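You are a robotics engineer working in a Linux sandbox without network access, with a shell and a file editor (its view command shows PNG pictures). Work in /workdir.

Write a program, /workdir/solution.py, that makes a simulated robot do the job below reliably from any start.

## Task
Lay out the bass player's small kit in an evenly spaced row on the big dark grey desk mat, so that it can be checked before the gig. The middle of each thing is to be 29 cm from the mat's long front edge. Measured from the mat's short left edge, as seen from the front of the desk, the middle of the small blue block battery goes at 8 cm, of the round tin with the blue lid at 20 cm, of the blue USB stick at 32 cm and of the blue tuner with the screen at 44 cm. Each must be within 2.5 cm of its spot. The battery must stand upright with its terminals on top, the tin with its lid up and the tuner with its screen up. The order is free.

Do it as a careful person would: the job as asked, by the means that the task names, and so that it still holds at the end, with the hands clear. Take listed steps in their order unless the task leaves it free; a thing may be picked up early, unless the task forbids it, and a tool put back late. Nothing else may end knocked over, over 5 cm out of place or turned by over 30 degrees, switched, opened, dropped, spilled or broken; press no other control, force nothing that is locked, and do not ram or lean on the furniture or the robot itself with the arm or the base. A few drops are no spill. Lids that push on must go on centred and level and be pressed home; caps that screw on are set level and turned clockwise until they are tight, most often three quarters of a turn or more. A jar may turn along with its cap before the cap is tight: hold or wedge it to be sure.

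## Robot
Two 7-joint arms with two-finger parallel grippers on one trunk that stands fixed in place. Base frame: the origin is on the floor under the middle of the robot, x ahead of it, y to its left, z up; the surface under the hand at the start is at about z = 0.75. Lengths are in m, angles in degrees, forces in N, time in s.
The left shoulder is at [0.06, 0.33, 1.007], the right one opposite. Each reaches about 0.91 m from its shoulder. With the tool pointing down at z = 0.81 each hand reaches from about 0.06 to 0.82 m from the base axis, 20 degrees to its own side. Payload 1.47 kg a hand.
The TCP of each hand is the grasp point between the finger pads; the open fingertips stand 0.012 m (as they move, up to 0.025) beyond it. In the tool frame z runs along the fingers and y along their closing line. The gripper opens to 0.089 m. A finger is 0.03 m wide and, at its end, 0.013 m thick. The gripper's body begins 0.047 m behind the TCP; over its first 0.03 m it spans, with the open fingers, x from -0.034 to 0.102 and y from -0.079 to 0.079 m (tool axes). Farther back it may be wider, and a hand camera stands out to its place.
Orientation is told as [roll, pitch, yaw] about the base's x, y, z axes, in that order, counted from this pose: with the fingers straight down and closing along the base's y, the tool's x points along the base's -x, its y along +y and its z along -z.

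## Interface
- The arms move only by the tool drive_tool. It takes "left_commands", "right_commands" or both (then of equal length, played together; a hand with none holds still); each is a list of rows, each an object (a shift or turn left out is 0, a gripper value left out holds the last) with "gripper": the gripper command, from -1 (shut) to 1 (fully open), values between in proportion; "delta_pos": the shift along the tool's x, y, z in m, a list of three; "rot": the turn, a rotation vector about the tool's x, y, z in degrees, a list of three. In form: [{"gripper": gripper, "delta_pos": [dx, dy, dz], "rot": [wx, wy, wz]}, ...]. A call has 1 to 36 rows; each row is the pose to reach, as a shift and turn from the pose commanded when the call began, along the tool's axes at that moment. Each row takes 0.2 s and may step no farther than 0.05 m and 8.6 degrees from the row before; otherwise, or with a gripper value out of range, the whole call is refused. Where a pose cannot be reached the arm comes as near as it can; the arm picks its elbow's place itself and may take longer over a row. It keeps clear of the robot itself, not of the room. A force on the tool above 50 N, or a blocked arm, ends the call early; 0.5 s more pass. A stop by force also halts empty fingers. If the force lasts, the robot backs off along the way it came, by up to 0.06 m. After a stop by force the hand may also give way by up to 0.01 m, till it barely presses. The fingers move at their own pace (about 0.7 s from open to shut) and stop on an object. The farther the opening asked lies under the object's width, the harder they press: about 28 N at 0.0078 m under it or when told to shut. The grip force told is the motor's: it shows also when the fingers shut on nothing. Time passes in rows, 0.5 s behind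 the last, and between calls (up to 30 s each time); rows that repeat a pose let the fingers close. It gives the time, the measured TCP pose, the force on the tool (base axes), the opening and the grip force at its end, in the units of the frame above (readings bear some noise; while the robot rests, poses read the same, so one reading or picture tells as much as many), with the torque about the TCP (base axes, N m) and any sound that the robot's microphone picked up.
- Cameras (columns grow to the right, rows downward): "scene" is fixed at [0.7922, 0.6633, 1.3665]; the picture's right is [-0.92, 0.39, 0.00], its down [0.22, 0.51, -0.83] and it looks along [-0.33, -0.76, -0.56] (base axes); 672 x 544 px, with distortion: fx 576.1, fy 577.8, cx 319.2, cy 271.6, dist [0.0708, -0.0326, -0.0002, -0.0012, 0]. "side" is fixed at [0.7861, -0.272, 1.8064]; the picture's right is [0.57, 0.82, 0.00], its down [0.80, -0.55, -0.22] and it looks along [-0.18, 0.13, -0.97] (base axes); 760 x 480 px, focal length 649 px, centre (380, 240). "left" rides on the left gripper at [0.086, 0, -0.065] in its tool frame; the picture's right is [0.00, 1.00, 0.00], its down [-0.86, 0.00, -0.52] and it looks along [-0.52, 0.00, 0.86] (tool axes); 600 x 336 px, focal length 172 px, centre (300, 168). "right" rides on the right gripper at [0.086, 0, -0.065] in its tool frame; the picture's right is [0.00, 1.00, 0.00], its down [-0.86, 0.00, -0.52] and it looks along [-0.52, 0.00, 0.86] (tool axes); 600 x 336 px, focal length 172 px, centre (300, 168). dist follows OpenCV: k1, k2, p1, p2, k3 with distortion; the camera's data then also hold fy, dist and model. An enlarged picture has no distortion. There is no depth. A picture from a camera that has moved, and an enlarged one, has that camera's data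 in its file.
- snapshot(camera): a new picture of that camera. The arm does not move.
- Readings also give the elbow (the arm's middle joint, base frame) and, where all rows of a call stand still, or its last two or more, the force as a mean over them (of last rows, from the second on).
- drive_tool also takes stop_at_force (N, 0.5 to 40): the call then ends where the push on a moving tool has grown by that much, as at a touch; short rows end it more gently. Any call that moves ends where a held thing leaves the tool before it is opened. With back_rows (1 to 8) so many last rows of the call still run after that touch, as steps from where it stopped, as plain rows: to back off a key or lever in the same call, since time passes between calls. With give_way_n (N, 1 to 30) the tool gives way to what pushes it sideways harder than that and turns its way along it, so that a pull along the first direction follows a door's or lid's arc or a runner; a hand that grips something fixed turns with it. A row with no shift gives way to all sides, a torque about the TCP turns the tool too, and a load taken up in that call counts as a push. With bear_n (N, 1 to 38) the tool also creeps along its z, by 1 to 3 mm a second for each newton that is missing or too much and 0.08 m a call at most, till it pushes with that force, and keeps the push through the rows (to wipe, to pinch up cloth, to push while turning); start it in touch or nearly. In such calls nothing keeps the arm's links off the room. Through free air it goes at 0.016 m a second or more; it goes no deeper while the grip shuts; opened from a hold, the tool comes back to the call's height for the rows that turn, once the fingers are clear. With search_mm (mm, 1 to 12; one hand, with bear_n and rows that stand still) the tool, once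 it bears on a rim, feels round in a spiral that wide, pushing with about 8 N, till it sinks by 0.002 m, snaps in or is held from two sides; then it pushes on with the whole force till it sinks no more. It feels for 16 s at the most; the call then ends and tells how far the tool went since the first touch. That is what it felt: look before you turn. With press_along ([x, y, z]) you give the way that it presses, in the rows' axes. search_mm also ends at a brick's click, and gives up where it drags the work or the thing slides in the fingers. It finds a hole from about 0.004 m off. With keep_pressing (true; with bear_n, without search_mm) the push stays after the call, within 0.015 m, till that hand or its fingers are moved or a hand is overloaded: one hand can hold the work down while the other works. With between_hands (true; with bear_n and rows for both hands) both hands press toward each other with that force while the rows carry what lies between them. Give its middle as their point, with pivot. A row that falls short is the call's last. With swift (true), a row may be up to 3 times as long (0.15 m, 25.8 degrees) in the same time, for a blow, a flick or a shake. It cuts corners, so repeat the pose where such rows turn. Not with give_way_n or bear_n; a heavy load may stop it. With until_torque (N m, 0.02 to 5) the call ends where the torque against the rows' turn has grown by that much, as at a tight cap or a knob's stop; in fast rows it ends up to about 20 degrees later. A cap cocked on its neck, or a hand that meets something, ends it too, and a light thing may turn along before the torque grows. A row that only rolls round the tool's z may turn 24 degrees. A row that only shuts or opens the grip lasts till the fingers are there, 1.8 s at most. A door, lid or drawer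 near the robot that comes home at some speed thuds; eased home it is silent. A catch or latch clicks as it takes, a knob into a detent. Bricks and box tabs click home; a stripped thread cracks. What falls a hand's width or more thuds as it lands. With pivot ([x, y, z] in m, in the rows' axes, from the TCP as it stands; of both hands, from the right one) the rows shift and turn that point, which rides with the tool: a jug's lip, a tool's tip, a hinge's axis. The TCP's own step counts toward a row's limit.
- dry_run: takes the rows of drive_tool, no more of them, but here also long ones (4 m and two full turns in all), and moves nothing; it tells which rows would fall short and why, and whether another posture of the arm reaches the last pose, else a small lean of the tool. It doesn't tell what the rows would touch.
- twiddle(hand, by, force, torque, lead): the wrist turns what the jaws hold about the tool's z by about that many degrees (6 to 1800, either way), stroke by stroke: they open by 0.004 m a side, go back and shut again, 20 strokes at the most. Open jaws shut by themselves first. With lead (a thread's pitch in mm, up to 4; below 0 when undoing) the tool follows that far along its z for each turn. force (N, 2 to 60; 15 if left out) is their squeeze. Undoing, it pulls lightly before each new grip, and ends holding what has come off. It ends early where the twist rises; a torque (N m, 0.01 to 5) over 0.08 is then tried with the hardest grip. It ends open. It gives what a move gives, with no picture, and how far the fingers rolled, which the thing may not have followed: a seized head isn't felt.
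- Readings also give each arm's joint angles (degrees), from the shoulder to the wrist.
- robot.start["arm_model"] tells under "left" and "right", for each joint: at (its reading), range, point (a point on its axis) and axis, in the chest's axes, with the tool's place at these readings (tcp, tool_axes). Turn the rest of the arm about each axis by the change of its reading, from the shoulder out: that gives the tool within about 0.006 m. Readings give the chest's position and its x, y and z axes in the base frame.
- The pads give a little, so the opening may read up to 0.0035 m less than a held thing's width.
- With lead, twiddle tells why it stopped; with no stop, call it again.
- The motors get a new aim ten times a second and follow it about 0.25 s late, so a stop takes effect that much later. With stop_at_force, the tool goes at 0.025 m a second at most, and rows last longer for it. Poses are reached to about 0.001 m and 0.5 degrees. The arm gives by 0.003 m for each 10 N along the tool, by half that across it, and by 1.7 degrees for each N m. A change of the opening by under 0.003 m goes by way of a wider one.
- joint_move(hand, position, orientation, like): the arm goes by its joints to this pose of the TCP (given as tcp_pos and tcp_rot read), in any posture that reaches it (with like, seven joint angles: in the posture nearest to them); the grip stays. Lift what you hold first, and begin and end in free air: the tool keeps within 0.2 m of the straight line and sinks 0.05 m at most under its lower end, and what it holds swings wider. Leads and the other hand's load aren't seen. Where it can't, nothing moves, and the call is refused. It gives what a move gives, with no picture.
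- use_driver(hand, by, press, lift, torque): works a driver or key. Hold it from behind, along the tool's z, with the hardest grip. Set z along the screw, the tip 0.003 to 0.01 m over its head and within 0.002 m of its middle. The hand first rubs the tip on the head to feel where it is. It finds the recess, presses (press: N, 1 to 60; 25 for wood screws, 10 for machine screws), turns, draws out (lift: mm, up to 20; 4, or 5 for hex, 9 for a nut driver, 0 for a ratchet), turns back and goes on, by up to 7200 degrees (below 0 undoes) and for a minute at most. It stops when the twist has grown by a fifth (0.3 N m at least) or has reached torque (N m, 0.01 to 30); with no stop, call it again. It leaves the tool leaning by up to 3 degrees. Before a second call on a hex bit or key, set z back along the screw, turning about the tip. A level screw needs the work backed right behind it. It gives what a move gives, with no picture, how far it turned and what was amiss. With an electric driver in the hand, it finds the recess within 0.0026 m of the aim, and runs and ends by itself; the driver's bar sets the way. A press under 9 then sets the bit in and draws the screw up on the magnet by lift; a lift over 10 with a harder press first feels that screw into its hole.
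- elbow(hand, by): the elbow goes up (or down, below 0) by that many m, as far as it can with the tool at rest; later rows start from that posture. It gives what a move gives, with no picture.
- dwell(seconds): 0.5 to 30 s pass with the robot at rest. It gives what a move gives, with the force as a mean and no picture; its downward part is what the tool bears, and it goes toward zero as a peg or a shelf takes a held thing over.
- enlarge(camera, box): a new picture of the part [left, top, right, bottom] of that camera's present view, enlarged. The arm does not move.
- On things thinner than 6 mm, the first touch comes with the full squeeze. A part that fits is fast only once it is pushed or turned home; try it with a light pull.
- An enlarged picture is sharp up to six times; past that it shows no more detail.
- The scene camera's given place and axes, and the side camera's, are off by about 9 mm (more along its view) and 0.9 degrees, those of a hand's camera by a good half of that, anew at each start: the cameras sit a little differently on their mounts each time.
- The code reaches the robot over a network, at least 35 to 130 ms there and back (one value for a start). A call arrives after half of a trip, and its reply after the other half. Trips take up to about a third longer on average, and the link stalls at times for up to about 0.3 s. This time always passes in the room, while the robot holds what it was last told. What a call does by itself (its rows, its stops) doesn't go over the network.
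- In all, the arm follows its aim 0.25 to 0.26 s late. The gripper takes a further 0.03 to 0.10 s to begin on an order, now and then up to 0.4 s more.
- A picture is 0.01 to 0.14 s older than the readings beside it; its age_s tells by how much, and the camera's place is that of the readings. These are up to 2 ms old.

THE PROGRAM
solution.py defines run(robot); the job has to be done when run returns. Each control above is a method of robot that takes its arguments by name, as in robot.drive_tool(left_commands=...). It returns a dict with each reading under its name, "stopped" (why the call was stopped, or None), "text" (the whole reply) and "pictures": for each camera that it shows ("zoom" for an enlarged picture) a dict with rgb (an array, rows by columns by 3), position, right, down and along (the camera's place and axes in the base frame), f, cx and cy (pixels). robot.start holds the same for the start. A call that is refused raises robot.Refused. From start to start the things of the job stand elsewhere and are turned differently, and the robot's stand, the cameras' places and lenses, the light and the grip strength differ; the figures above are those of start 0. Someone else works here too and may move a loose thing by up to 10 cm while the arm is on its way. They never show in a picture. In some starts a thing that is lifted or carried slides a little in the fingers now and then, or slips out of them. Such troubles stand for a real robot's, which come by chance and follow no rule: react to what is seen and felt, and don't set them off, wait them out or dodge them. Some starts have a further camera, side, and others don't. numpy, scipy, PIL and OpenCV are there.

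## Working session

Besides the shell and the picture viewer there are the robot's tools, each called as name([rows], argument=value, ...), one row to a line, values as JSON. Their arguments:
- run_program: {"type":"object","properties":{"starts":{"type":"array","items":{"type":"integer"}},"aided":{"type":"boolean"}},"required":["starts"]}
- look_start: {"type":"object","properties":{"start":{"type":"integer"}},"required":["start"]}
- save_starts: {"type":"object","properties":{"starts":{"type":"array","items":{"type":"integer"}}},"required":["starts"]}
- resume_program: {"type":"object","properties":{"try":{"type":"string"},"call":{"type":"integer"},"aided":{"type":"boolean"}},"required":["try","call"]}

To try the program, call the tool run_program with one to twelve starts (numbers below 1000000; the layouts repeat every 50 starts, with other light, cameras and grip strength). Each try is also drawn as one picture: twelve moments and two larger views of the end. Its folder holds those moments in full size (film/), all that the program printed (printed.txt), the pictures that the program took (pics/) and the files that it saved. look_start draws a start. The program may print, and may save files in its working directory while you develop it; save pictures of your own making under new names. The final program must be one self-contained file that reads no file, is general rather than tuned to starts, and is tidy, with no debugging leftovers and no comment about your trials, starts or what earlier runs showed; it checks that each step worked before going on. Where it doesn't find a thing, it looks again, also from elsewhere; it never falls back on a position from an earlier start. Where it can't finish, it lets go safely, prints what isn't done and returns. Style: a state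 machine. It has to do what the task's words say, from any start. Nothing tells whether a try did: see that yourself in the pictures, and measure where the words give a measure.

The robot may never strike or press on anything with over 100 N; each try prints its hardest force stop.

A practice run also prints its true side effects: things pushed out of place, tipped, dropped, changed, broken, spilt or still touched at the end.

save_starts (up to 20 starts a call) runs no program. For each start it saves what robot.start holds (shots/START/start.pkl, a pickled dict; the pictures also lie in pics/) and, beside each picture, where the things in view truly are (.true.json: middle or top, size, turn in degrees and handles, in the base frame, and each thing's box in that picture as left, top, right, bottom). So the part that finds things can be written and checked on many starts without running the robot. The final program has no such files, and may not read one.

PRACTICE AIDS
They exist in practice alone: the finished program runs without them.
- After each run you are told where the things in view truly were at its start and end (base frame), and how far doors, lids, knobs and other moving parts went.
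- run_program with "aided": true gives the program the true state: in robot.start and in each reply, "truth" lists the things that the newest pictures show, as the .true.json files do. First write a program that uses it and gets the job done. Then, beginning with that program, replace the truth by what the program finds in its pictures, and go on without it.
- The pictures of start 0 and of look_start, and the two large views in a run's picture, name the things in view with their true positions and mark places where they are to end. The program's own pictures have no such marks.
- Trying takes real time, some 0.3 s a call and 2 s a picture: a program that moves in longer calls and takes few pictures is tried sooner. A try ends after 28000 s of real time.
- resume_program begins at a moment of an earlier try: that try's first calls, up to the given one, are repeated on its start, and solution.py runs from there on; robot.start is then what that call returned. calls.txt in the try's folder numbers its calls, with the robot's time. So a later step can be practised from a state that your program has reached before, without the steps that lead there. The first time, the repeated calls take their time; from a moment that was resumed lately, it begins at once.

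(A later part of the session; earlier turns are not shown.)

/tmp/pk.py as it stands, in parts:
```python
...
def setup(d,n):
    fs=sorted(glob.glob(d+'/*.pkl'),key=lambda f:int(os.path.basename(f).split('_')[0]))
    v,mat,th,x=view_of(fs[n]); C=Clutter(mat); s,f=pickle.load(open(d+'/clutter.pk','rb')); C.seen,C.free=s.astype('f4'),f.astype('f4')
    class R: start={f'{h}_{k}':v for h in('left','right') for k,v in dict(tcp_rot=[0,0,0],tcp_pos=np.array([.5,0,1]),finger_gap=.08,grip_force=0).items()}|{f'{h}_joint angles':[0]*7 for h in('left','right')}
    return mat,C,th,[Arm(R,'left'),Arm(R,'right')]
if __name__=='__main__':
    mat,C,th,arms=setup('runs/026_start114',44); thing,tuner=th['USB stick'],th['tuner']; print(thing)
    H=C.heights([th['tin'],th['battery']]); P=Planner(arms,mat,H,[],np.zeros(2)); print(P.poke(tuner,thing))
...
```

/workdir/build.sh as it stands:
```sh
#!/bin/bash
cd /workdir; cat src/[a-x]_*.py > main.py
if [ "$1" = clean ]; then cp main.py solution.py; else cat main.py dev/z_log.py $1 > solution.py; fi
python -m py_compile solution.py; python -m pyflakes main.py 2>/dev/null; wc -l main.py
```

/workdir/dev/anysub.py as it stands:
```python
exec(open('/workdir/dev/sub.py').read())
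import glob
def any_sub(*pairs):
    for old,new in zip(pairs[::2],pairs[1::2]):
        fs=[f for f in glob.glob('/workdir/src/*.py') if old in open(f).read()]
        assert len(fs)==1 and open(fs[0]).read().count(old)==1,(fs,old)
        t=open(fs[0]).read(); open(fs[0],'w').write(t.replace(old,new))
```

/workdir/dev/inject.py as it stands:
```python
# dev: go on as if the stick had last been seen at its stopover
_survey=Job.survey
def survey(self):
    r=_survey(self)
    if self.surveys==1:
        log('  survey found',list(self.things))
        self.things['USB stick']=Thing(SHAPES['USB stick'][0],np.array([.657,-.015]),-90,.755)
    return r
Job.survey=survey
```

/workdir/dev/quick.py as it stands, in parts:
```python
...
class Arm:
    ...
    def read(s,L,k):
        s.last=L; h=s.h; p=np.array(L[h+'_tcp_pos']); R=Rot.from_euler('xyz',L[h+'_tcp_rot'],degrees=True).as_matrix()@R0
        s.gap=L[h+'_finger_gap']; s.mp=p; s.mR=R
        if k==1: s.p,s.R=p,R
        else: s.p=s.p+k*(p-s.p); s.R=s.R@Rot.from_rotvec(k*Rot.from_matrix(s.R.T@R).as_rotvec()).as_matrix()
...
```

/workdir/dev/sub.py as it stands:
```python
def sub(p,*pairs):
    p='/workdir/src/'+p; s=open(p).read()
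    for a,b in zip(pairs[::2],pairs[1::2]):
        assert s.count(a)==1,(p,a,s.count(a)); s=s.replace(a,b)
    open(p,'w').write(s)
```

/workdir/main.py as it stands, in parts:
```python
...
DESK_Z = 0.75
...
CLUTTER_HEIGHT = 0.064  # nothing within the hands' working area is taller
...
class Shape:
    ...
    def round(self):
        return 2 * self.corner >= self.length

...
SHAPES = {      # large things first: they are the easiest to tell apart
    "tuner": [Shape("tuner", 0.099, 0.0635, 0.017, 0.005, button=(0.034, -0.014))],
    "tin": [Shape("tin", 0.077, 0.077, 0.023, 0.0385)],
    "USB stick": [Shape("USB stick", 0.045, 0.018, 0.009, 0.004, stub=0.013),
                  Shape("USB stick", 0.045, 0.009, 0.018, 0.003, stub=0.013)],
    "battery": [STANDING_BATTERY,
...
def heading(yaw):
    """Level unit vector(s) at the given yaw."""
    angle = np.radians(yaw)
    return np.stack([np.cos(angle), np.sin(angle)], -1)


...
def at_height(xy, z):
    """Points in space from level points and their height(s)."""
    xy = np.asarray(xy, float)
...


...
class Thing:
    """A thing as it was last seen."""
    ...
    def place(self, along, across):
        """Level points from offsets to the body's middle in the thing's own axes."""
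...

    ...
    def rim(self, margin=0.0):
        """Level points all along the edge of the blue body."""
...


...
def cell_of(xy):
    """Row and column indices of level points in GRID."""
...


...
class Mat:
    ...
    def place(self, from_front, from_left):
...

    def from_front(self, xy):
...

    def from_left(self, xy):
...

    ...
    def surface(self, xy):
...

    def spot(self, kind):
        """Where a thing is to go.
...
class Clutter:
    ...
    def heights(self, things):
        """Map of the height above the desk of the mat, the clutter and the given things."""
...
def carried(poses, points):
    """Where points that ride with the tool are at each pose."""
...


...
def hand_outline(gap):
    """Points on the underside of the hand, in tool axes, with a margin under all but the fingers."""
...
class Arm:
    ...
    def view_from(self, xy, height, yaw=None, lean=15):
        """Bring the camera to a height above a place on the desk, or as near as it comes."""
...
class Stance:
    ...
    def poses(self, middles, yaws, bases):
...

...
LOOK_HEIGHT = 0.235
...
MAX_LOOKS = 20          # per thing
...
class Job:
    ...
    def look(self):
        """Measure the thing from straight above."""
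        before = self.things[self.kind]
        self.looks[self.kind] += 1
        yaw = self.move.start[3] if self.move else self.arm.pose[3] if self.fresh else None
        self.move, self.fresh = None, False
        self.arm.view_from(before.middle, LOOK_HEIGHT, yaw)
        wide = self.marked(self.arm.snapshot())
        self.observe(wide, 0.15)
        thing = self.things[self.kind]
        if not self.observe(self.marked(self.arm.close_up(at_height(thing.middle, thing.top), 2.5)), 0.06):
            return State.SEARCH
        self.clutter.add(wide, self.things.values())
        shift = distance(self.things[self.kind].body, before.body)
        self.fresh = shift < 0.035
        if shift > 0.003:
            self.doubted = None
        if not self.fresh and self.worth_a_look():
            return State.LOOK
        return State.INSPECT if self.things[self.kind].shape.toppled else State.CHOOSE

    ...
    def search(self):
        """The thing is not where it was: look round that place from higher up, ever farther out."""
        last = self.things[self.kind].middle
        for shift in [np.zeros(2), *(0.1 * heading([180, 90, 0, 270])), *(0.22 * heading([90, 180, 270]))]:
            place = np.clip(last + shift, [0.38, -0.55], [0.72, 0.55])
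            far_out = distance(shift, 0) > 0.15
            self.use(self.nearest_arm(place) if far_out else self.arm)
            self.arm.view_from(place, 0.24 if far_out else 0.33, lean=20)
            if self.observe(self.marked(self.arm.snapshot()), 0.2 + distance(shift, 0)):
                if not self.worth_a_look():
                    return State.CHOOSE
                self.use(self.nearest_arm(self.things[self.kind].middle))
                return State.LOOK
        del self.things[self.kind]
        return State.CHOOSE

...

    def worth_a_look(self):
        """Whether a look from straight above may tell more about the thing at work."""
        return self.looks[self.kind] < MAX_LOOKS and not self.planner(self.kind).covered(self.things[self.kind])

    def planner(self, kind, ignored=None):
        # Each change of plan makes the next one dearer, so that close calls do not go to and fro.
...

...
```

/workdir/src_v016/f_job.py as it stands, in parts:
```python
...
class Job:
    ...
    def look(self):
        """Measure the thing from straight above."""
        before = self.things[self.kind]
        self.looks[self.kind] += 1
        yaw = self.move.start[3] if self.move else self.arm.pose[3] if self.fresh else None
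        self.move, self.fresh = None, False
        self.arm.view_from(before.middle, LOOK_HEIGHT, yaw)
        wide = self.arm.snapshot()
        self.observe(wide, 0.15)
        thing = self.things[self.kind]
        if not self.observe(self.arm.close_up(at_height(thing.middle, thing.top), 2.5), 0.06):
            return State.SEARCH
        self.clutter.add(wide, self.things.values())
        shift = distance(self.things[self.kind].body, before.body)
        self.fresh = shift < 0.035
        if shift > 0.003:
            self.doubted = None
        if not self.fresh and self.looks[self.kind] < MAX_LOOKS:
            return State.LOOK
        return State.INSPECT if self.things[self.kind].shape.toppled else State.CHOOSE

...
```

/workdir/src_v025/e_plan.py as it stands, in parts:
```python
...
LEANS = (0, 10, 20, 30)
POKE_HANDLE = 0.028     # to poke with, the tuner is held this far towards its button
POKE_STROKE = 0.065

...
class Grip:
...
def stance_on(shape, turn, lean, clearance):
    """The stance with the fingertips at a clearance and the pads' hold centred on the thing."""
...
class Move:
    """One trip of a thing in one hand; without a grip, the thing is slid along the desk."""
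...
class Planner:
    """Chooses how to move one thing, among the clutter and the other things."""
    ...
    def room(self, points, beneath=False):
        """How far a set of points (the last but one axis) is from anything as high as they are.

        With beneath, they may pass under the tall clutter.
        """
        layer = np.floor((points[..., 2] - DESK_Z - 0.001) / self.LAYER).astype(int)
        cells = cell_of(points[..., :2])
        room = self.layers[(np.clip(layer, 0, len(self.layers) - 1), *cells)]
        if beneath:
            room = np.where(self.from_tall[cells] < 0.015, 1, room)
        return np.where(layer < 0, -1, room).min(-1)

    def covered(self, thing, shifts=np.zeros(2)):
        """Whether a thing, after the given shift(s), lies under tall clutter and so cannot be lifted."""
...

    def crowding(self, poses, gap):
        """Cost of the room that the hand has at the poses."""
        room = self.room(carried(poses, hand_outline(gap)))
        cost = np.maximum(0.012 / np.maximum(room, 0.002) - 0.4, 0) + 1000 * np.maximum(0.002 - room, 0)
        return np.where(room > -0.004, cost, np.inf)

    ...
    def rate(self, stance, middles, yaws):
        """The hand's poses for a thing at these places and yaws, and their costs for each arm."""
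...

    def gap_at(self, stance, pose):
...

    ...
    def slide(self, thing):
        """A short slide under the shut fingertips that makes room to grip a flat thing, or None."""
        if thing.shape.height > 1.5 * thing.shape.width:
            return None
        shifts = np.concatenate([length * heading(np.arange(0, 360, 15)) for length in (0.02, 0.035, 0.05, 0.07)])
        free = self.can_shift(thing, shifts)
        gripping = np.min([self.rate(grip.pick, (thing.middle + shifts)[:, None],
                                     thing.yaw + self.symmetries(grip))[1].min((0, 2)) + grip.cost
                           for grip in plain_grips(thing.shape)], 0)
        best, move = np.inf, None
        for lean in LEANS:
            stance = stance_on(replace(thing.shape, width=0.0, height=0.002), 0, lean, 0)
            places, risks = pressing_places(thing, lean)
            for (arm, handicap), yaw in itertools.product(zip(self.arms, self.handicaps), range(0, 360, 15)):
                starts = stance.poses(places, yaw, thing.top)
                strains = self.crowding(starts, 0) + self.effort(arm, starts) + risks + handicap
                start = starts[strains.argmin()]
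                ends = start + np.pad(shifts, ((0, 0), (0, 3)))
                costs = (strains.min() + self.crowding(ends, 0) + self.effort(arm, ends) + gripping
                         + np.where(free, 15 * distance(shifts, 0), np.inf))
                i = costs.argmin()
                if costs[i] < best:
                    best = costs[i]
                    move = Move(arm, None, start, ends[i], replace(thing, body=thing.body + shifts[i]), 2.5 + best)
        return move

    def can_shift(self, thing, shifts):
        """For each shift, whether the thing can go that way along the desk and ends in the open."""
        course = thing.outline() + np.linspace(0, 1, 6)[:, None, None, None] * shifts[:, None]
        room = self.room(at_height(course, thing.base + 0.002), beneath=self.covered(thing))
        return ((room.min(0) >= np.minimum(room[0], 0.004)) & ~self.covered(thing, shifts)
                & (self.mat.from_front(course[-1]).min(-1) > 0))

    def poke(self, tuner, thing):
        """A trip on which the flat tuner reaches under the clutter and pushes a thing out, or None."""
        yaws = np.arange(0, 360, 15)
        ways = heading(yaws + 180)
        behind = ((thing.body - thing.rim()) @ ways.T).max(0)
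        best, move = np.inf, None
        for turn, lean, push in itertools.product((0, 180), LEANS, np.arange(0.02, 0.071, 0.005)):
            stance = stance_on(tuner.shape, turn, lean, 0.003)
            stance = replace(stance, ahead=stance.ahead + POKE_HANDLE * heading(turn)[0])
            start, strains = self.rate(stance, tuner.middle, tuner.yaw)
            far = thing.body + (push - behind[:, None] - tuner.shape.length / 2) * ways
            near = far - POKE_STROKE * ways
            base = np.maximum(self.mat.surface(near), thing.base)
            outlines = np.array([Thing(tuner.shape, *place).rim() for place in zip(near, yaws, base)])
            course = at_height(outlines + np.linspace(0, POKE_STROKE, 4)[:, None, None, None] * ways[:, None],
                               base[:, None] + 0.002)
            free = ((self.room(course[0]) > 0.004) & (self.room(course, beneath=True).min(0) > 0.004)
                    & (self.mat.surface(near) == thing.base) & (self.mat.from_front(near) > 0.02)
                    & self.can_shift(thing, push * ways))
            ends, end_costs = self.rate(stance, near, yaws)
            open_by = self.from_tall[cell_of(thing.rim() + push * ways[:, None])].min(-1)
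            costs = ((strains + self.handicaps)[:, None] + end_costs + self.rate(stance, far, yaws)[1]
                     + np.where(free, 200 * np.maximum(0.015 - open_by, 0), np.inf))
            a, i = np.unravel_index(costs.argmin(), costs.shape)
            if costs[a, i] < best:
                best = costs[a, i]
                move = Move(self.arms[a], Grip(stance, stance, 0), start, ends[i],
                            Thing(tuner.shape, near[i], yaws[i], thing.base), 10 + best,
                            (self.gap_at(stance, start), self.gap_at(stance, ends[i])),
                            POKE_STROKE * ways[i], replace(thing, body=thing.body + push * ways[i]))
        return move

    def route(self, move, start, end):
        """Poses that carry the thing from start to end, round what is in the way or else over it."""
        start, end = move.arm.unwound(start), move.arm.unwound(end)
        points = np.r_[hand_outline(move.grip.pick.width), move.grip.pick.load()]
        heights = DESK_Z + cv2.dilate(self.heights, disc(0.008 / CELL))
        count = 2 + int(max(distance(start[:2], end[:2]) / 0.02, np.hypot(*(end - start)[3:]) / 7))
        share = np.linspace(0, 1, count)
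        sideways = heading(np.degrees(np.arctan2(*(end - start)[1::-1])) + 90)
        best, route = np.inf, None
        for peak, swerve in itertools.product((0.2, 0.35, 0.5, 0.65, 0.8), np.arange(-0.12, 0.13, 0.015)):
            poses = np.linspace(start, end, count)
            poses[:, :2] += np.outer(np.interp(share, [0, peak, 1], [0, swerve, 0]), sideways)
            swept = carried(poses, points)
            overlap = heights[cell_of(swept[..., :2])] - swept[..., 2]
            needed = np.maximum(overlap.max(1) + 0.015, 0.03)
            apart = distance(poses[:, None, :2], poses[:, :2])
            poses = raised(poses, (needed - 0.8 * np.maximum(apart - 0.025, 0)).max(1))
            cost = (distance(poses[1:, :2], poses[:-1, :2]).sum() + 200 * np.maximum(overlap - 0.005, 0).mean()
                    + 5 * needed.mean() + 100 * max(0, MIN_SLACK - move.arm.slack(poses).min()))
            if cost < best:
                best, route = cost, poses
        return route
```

View /workdir/v/b.png

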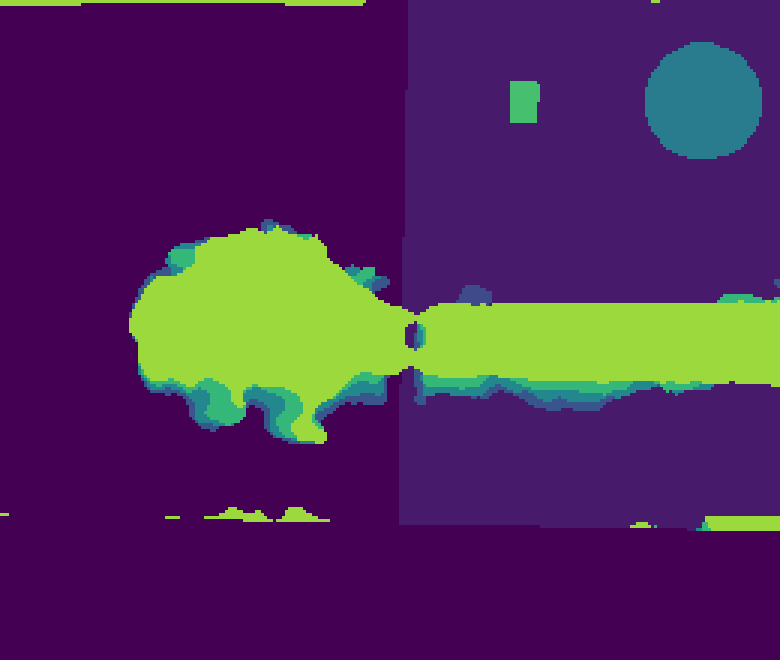

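```bash
cd /workdir; cat > /tmp/e9.py <<'EOF'
exec(open('/workdir/dev/anysub.py').read())
any_sub("room = np.where(self.from_tall[cells] < 0.015, 1, room)","room = np.where(self.from_tall[cells] < 0.025, 1, room)")
any_sub('''        With beneath, they may pass under the tall clutter.
''','''        With beneath, they may pass under the tall clutter and through the blind zone next to it.
''')
any_sub('''    def crowding(self, poses, gap):''','''    def vantage(self, thing):
        """The place to look at a thing from: straight above, or its most open side if it is covered."""
        if not self.covered(thing):
            return thing.middle
        offsets = 0.1 * heading(np.arange(0, 360, 30))
        sightlines = self.from_tall[cell_of(thing.rim() + 0.2 * offsets[:, None])]
        return thing.middle + offsets[np.minimum(sightlines, 0.01).mean(1).argmax()]

    def crowding(self, poses, gap):''')
any_sub('''        free = self.can_shift(thing, shifts)
''','''        free = self.can_shift(thing, shifts) & ~self.covered(thing, shifts)
''')
any_sub('''        """For each shift, whether the thing can go that way along the desk and ends in the open."""
''','''        """For each shift, whether the thing can go that way along the desk."""
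''')
any_sub('''        return ((room.min(0) >= np.minimum(room[0], 0.004)) & ~self.covered(thing, shifts)
                & (self.mat.from_front(course[-1]).min(-1) > 0))
''','''        return (room.min(0) >= np.minimum(room[0], 0.004)) & (self.mat.from_front(course[-1]).min(-1) > 0)
''')
t=open('/workdir/src/e_plan.py').read()
a=t.index('    def poke(self'); b=t.index('    def route(')
t=t[:a]+'''    def poke(self, tuner, thing):
        """A trip on which the flat tuner reaches under the clutter and pushes a thing out, or None."""
        yaws = np.arange(0, 360, 15)
        ways = heading(yaws + 180)
        behind = ((thing.body - thing.rim()) @ ways.T).max(0)
        best, move = np.inf, None
        for push, stroke in itertools.product(np.arange(0.015, 0.071, 0.005), POKE_STROKES):
            far = thing.body + (push - behind[:, None] - tuner.shape.length / 2) * ways
            near = far - stroke * ways
            outlines = np.array([Thing(tuner.shape, *place, thing.base).rim() for place in zip(near, yaws)])
            course = outlines + np.linspace(0, stroke, 4)[:, None, None, None] * ways[:, None]
            exposed = self.from_tall[cell_of(thing.rim() + push * ways[:, None])]
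            free = ((self.from_tall[cell_of(outlines)].min(-1) > 0.004) & (exposed.max(-1) > 0.012)
                    & (self.room(at_height(course, thing.base + 0.002), beneath=True).min(0) > 0.004)
                    & (self.mat.surface(near) == thing.base) & (self.mat.from_front(near) > 0.015)
                    & self.can_shift(thing, push * ways) & (stroke > push + 0.005))
            left_under = np.where(free, 200 * np.maximum(0.02 - exposed, 0).mean(-1), np.inf)
            for turn, lean in itertools.product((0, 180), LEANS) if free.any() else ():
                stance = stance_on(tuner.shape, turn, lean, 0.003)
                stance = replace(stance, ahead=stance.ahead + POKE_HANDLE * heading(turn)[0])
                start, strains = self.rate(stance, tuner.middle, tuner.yaw)
                ends, end_costs = self.rate(stance, near, yaws)
                costs = ((strains + self.handicaps)[:, None] + end_costs + self.rate(stance, far, yaws)[1]
                         + left_under + (lean / 28) ** 3)
                a, i = np.unravel_index(costs.argmin(), costs.shape)
                if costs[a, i] < best:
                    best = costs[a, i]
                    move = Move(self.arms[a], Grip(stance, stance, 0), start, ends[i],
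                                Thing(tuner.shape, near[i], yaws[i], thing.base), 10 + best,
                                (self.gap_at(stance, start), self.gap_at(stance, ends[i])),
                                stroke * ways[i], replace(thing, body=thing.body + push * ways[i]))
        return move

'''+t[b:]
t=t.replace("POKE_STROKE = 0.065","POKE_STROKES = (0.065, 0.05)")
open('/workdir/src/e_plan.py','w').write(t)
any_sub('''        """Measure the thing from straight above."""''','''        """Measure the thing from above."""''')
any_sub("self.arm.view_from(before.middle, LOOK_HEIGHT, yaw)","self.arm.view_from(self.planner(self.kind).vantage(before), LOOK_HEIGHT, yaw)")
any_sub("        if not self.fresh and self.worth_a_look():","        if not self.fresh and self.looks[self.kind] < MAX_LOOKS:")
any_sub("                if not self.worth_a_look():","                if self.looks[self.kind] >= MAX_LOOKS:")
any_sub('''    def worth_a_look(self):
        """Whether a look from straight above may tell more about the thing at work."""
        return self.looks[self.kind] < MAX_LOOKS and not self.planner(self.kind).covered(self.things[self.kind])

''','')
EOF
python /tmp/e9.py; ./build.sh
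cat > /tmp/sweep.py <<'EOF'
__name__='x'; exec(open('/tmp/pk.py').read())
from multiprocessing import Pool
cv2.setNumThreads(1)
def one(d):
    n=len(glob.glob(d+'/*.pkl'))-1; mat,C,th,arms=setup(d,n); rng=np.random.default_rng(1); out=[]
    for k in ('tuner','tin','battery'): th[k]=replace(th[k],body=mat.spot(k))
    tall=C.heights([])>=CLUTTER_HEIGHT; PT=Planner(arms,mat,C.heights([th['tin'],th['battery']]),[],np.zeros(2)); PS=Planner(arms,mat,C.heights([th['tin'],th['battery'],th['tuner']]),[],np.zeros(2))
    while len(out)<int(sys.argv[1]):
        t=Thing(SHAPES['USB stick'][0],mat.place(rng.uniform(.105,.17),rng.uniform(.02,.14)),rng.uniform(0,360),.755)
        if not PS.covered(t): continue
        t0=time.time(); s=PS.slide(t); p=PT.poke(th['tuner'],t)
        out.append('%s(%.0f,%.0f,%d)'%('S' if s and (not p or s.strain<p.strain) else 'P%d'%round(p.end[3]%360) if p else 'NONE',1e3*mat.from_front(t.middle),1e3*mat.from_left(t.middle),t.yaw%180))
    return d+' %.1fs '%(time.time()-t0)+' '.join(out)
import __main__; __main__.one=one; one.__module__='__main__'
print('\n'.join(Pool(2).map(one,sys.argv[2:],1)))
EOF
time OMP_NUM_THREADS=1 python /tmp/sweep.py 16 runs/026_start114 runs/026_start100 runs/026_start183 runs/026_start128
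```

```text
1561 main.py
runs/026_start114 1.7s P180(142,129,51) S(161,55,152) S(153,71,17) P165(101,112,13) P180(124,109,109) P180(129,32,145) P165(118,58,90) P180(130,79,173) S(161,109,14) P180(129,40,169) S(134,39,44) S(161,97,150) P180(101,82,165) P165(113,102,126) S(147,57,122) NONE(138,88,91)
runs/026_start100 1.8s NONE(142,129,51) S(161,55,152) S(153,71,17) S(101,112,13) NONE(124,109,109) P180(129,32,145) P180(118,58,90) P165(130,79,173) S(161,109,14) P180(129,40,169) P180(134,39,44) S(161,97,150) S(101,82,165) S(113,102,126) P180(147,57,122) P165(138,88,91)
runs/026_start183 1.3s P195(142,129,51) S(161,55,152) S(153,71,17) P180(101,112,13) P180(124,109,109) P165(129,32,145) P345(118,58,90) P180(130,79,173) S(161,109,14) P165(129,40,169) S(134,39,44) S(161,97,150) P180(101,82,165) P180(113,102,126) S(147,57,122) P180(138,88,91)
runs/026_start128 1.2s P195(142,129,51) S(161,55,152) S(153,71,17) P180(101,112,13) P180(124,109,109) P180(129,32,145) P165(118,58,90) P180(130,79,173) S(161,109,14) P180(129,40,169) S(134,39,44) S(161,97,150) P180(101,82,165) P180(113,102,126) S(147,57,122) P180(138,88,91)
real	1m5.652s
user	2m2.859s
sys	0m0.433s
```

```bash
cd /workdir; cat > /tmp/e10.py <<'EOF'
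exec(open('/workdir/dev/anysub.py').read())
any_sub('''                costs = ((strains + self.handicaps)[:, None] + end_costs + self.rate(stance, far, yaws)[1]
                         + left_under + (lean / 28) ** 3)
''','''                hand = carried(stance.poses(far, yaws, thing.base), hand_outline(stance.width))
                off_tall = np.where(hand[..., 2] < DESK_Z + CLUTTER_HEIGHT, self.from_tall[cell_of(hand[..., :2])], 1)
                clear = np.minimum(off_tall.min(-1), self.room(hand, beneath=True)) > 0.005
                costs = ((strains + self.handicaps)[:, None] + end_costs + (lean / 28) ** 3
                         + np.where(clear, left_under, np.inf))
''')
EOF
python /tmp/e10.py; awk 'length>120' src/*.py; OMP_NUM_THREADS=1 python /tmp/sweep.py 16 runs/026_start114 runs/026_start100 runs/026_start102 runs/026_start124; sed -i 's/np.array(\[.657,-.015\]),-90/np.array([.6135,-.019]),149/' dev/inject.py; ./build.sh dev/inject.py; sed -n '140,145p' runs/026_start114/calls.txt
```

```text
runs/026_start114 1.6s P180(142,129,51) S(161,55,152) S(153,71,17) P165(101,112,13) P165(124,109,109) P180(129,32,145) P180(118,58,90) P180(130,79,173) S(161,109,14) P180(129,40,169) P180(134,39,44) S(161,97,150) P165(101,82,165) P165(113,102,126) S(147,57,122) P180(138,88,91)
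runs/026_start100 1.6s NONE(142,129,51) S(161,55,152) S(153,71,17) S(101,112,13) NONE(124,109,109) P180(129,32,145) P180(118,58,90) P165(130,79,173) S(161,109,14) P180(129,40,169) P180(134,39,44) S(161,97,150) S(101,82,165) S(113,102,126) P180(147,57,122) P165(138,88,91)
runs/026_start102 1.5s P195(142,129,51) S(161,55,152) S(153,71,17) S(101,112,13) P165(124,109,109) P180(129,32,145) P180(118,58,90) P180(130,79,173) S(161,109,14) P180(129,40,169) P180(134,39,44) S(161,97,150) S(101,82,165) P165(113,102,126) S(147,57,122) P180(138,88,91)
runs/026_start124 1.0s P180(142,129,51) S(161,55,152) S(153,71,17) NONE(101,112,13) P180(124,109,109) P180(129,32,145) P0(118,58,90) P330(130,79,173) S(161,109,14) P165(129,40,169) S(134,39,44) S(161,97,150) P345(101,82,165) P165(113,102,126) S(147,57,122) NONE(138,88,91)
1564 main.py
140 259.0 s drive_tool
141 261.9 s drive_tool
142 261.9 s enlarge
143 263.4 s drive_tool
144 264.6 s drive_tool
145 264.6 s snapshot
```

resume_program(try="026_start114", call=146, aided=true)

```text
start 114: the program ran to its end; ended at 457 s after 106 calls; force stops 0; side effects: none; picture: runs/027_start114/film.png
truly, at the start (base frame, m): block battery middle [0.693, 0.231, 0.774], turned -166.0 degrees; desk mat top [0.66, -0.25, 0.755], turned -90.0 degrees; pick tin middle [0.65, 0.32, 0.76], turned -90.0 degrees; usb stick middle [0.698, 0.135, 0.754], turned -90.0 degrees; chromatic tuner middle [0.546, 0.336, 0.758], turned -90.0 degrees; a tuning key middle [0.469, 0.151, 0.773], turned to -0.0 degrees (shut 0.0, open 540.0); d tuning key middle [0.556, 0.162, 0.773], turned to 0.0 degrees (shut 0.0, open 540.0); e tuning key middle [0.458, 0.099, 0.773], turned to -0.0 degrees (shut 0.0, open 540.0); tuner power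 button middle [0.532, 0.302, 0.77], slid to -0.0 (shut 0.0, open 0.002); g tuning key middle [0.569, 0.107, 0.773], turned to 0.0 degrees (shut 0.0, open 540.0); e string middle [0.486, -0.392, 0.81], slid to -0.0 (shut 0.0, open 0.002); a string middle [0.501, -0.391, 0.81], slid to -0.0 (shut 0.0, open 0.002); d string middle [0.515, -0.39, 0.81], slid to 0.0 (shut 0.0, open 0.002); g string middle [0.529, -0.389, 0.81], slid to 0.0 (shut 0.0, open 0.002); pick tin lid middle [0.65, 0.32, 0.769], turned -90.0 degrees; ribbed desk mat middle [0.622, -0.372, 0.752], turned -91.0 degrees
truly, at the end (base frame, m): block battery middle [0.672, -0.048, 0.779], turned 179.0 degrees; desk mat top [0.66, -0.25, 0.755], turned -90.0 degrees; pick tin middle [0.672, -0.167, 0.765], turned -121.0 degrees; usb stick middle [0.667, -0.289, 0.759], turned 179.0 degrees; chromatic tuner middle [0.668, -0.409, 0.763], turned 179.0 degrees; bass guitar middle [0.508, -0.349, 0.783], turned -91.0 degrees; neck pickup knob middle [0.608, -0.722, 0.805], turned to 300.0 degrees (shut 0.0, open 300.0); guitar pick middle [0.417, -0.746, 0.798], turned -160.0 degrees; guitar pick middle [0.615, -0.762, 0.798], turned 90.0 degrees; bridge pickup knob middle [0.628, -0.798, 0.805], turned to 300.0 degrees (shut 0.0, open 300.0); tone knob middle [0.603, -0.825, 0.805], turned to 300.0 degrees (shut 0.0, open 300.0); pick middle [0.651, 0.685, 0.751], turned 112.0 degrees; a string middle [0.501, -0.391, 0.81], slid to -0.0 (shut 0.0, open 0.002); d string middle [0.515, -0.39, 0.81], slid to 0.0 (shut 0.0, open 0.002); e string middle [0.486, -0.392, 0.81], slid to -0.0 (shut 0.0, open 0.002); g string middle [0.529, -0.389, 0.81], slid to 0.0 (shut 0.0, open 0.002)
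truly, parts that move: a tuning key turns from 0 (shut) to 540 (open) degrees: -0 at the start, -0 to -0 on the way, -0 at the end; d tuning key turns from 0 (shut) to 540 (open) degrees: 0 at the start, 0 to 0 on the way, 0 at the end; e tuning key turns from 0 (shut) to 540 (open) degrees: -0 at the start, -0 to -0 on the way, -0 at the end; tuner power button slides from 0 (shut) to 2 (open) mm: -0 at the start, -0 to -0 on the way, -0 at the end; g tuning key turns from 0 (shut) to 540 (open) degrees: 0 at the start, 0 to 0 on the way, 0 at the end; e string slides from 0 (shut) to 2 (open) mm: -0 at the start, -0 to -0 on the way, -0 at the end; a string slides from 0 (shut) to 2 (open) mm: -0 at the start, -0 to -0 on the way, -0 at the end; d string slides from 0 (shut) to 2 (open) mm: 0 at the start, 0 to 0 on the way, 0 at the end
The tuner is 43.6 cm from the mat's left edge and 28.7 cm from its front edge.
The USB stick is 31.7 cm from the mat's left edge and 28.3 cm from its front edge.
The tin is 19.6 cm from the mat's left edge and 28.5 cm from its front edge.
The battery is 7.6 cm from the mat's left edge and 28.2 cm from its front edge.
```

```bash
cd /workdir && python /tmp/sum.py runs/027_start114 | tail -60; ls runs | tail -20
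```

```text
== runs/027_start114
  mat Mat(corner=array([0.3902035 , 0.03390733]), yaw=np.float64(-1.2064917
      est USB stick [ 0.5232 -0.0072] -41 h 0.009 misfit 0.09 True err [-0.8 -0.2] -9 tilt 0
  tuner r (0.640,-0.407) y178 l0 -> (0.400,-0.003) y180 l0 s10.7 POKE
    POKE tuner right
  tuner r (0.428,-0.003) y179 l10 -> (0.666,-0.409) y178 l10 s0.0 
  USB stick r (0.566,-0.005) y180 l10 -> (0.599,0.004) y180 l10 s4.1 SLIDE
  USB stick r (0.592,-0.002) y289 l10 -> (0.667,-0.289) y178 l10 s0.3 
    REVIEW USB stick right
  looks 8 reach 4 grasp 3 median err 0.6 min j6 27
019_start33
020_start33
021_start33
022_start76
023_start76
024_start76
025_start57
026_start100
026_start102
026_start105
026_start108
026_start111
026_start114
026_start117
026_start120
026_start124
026_start128
026_start131
026_start183
027_start114
```

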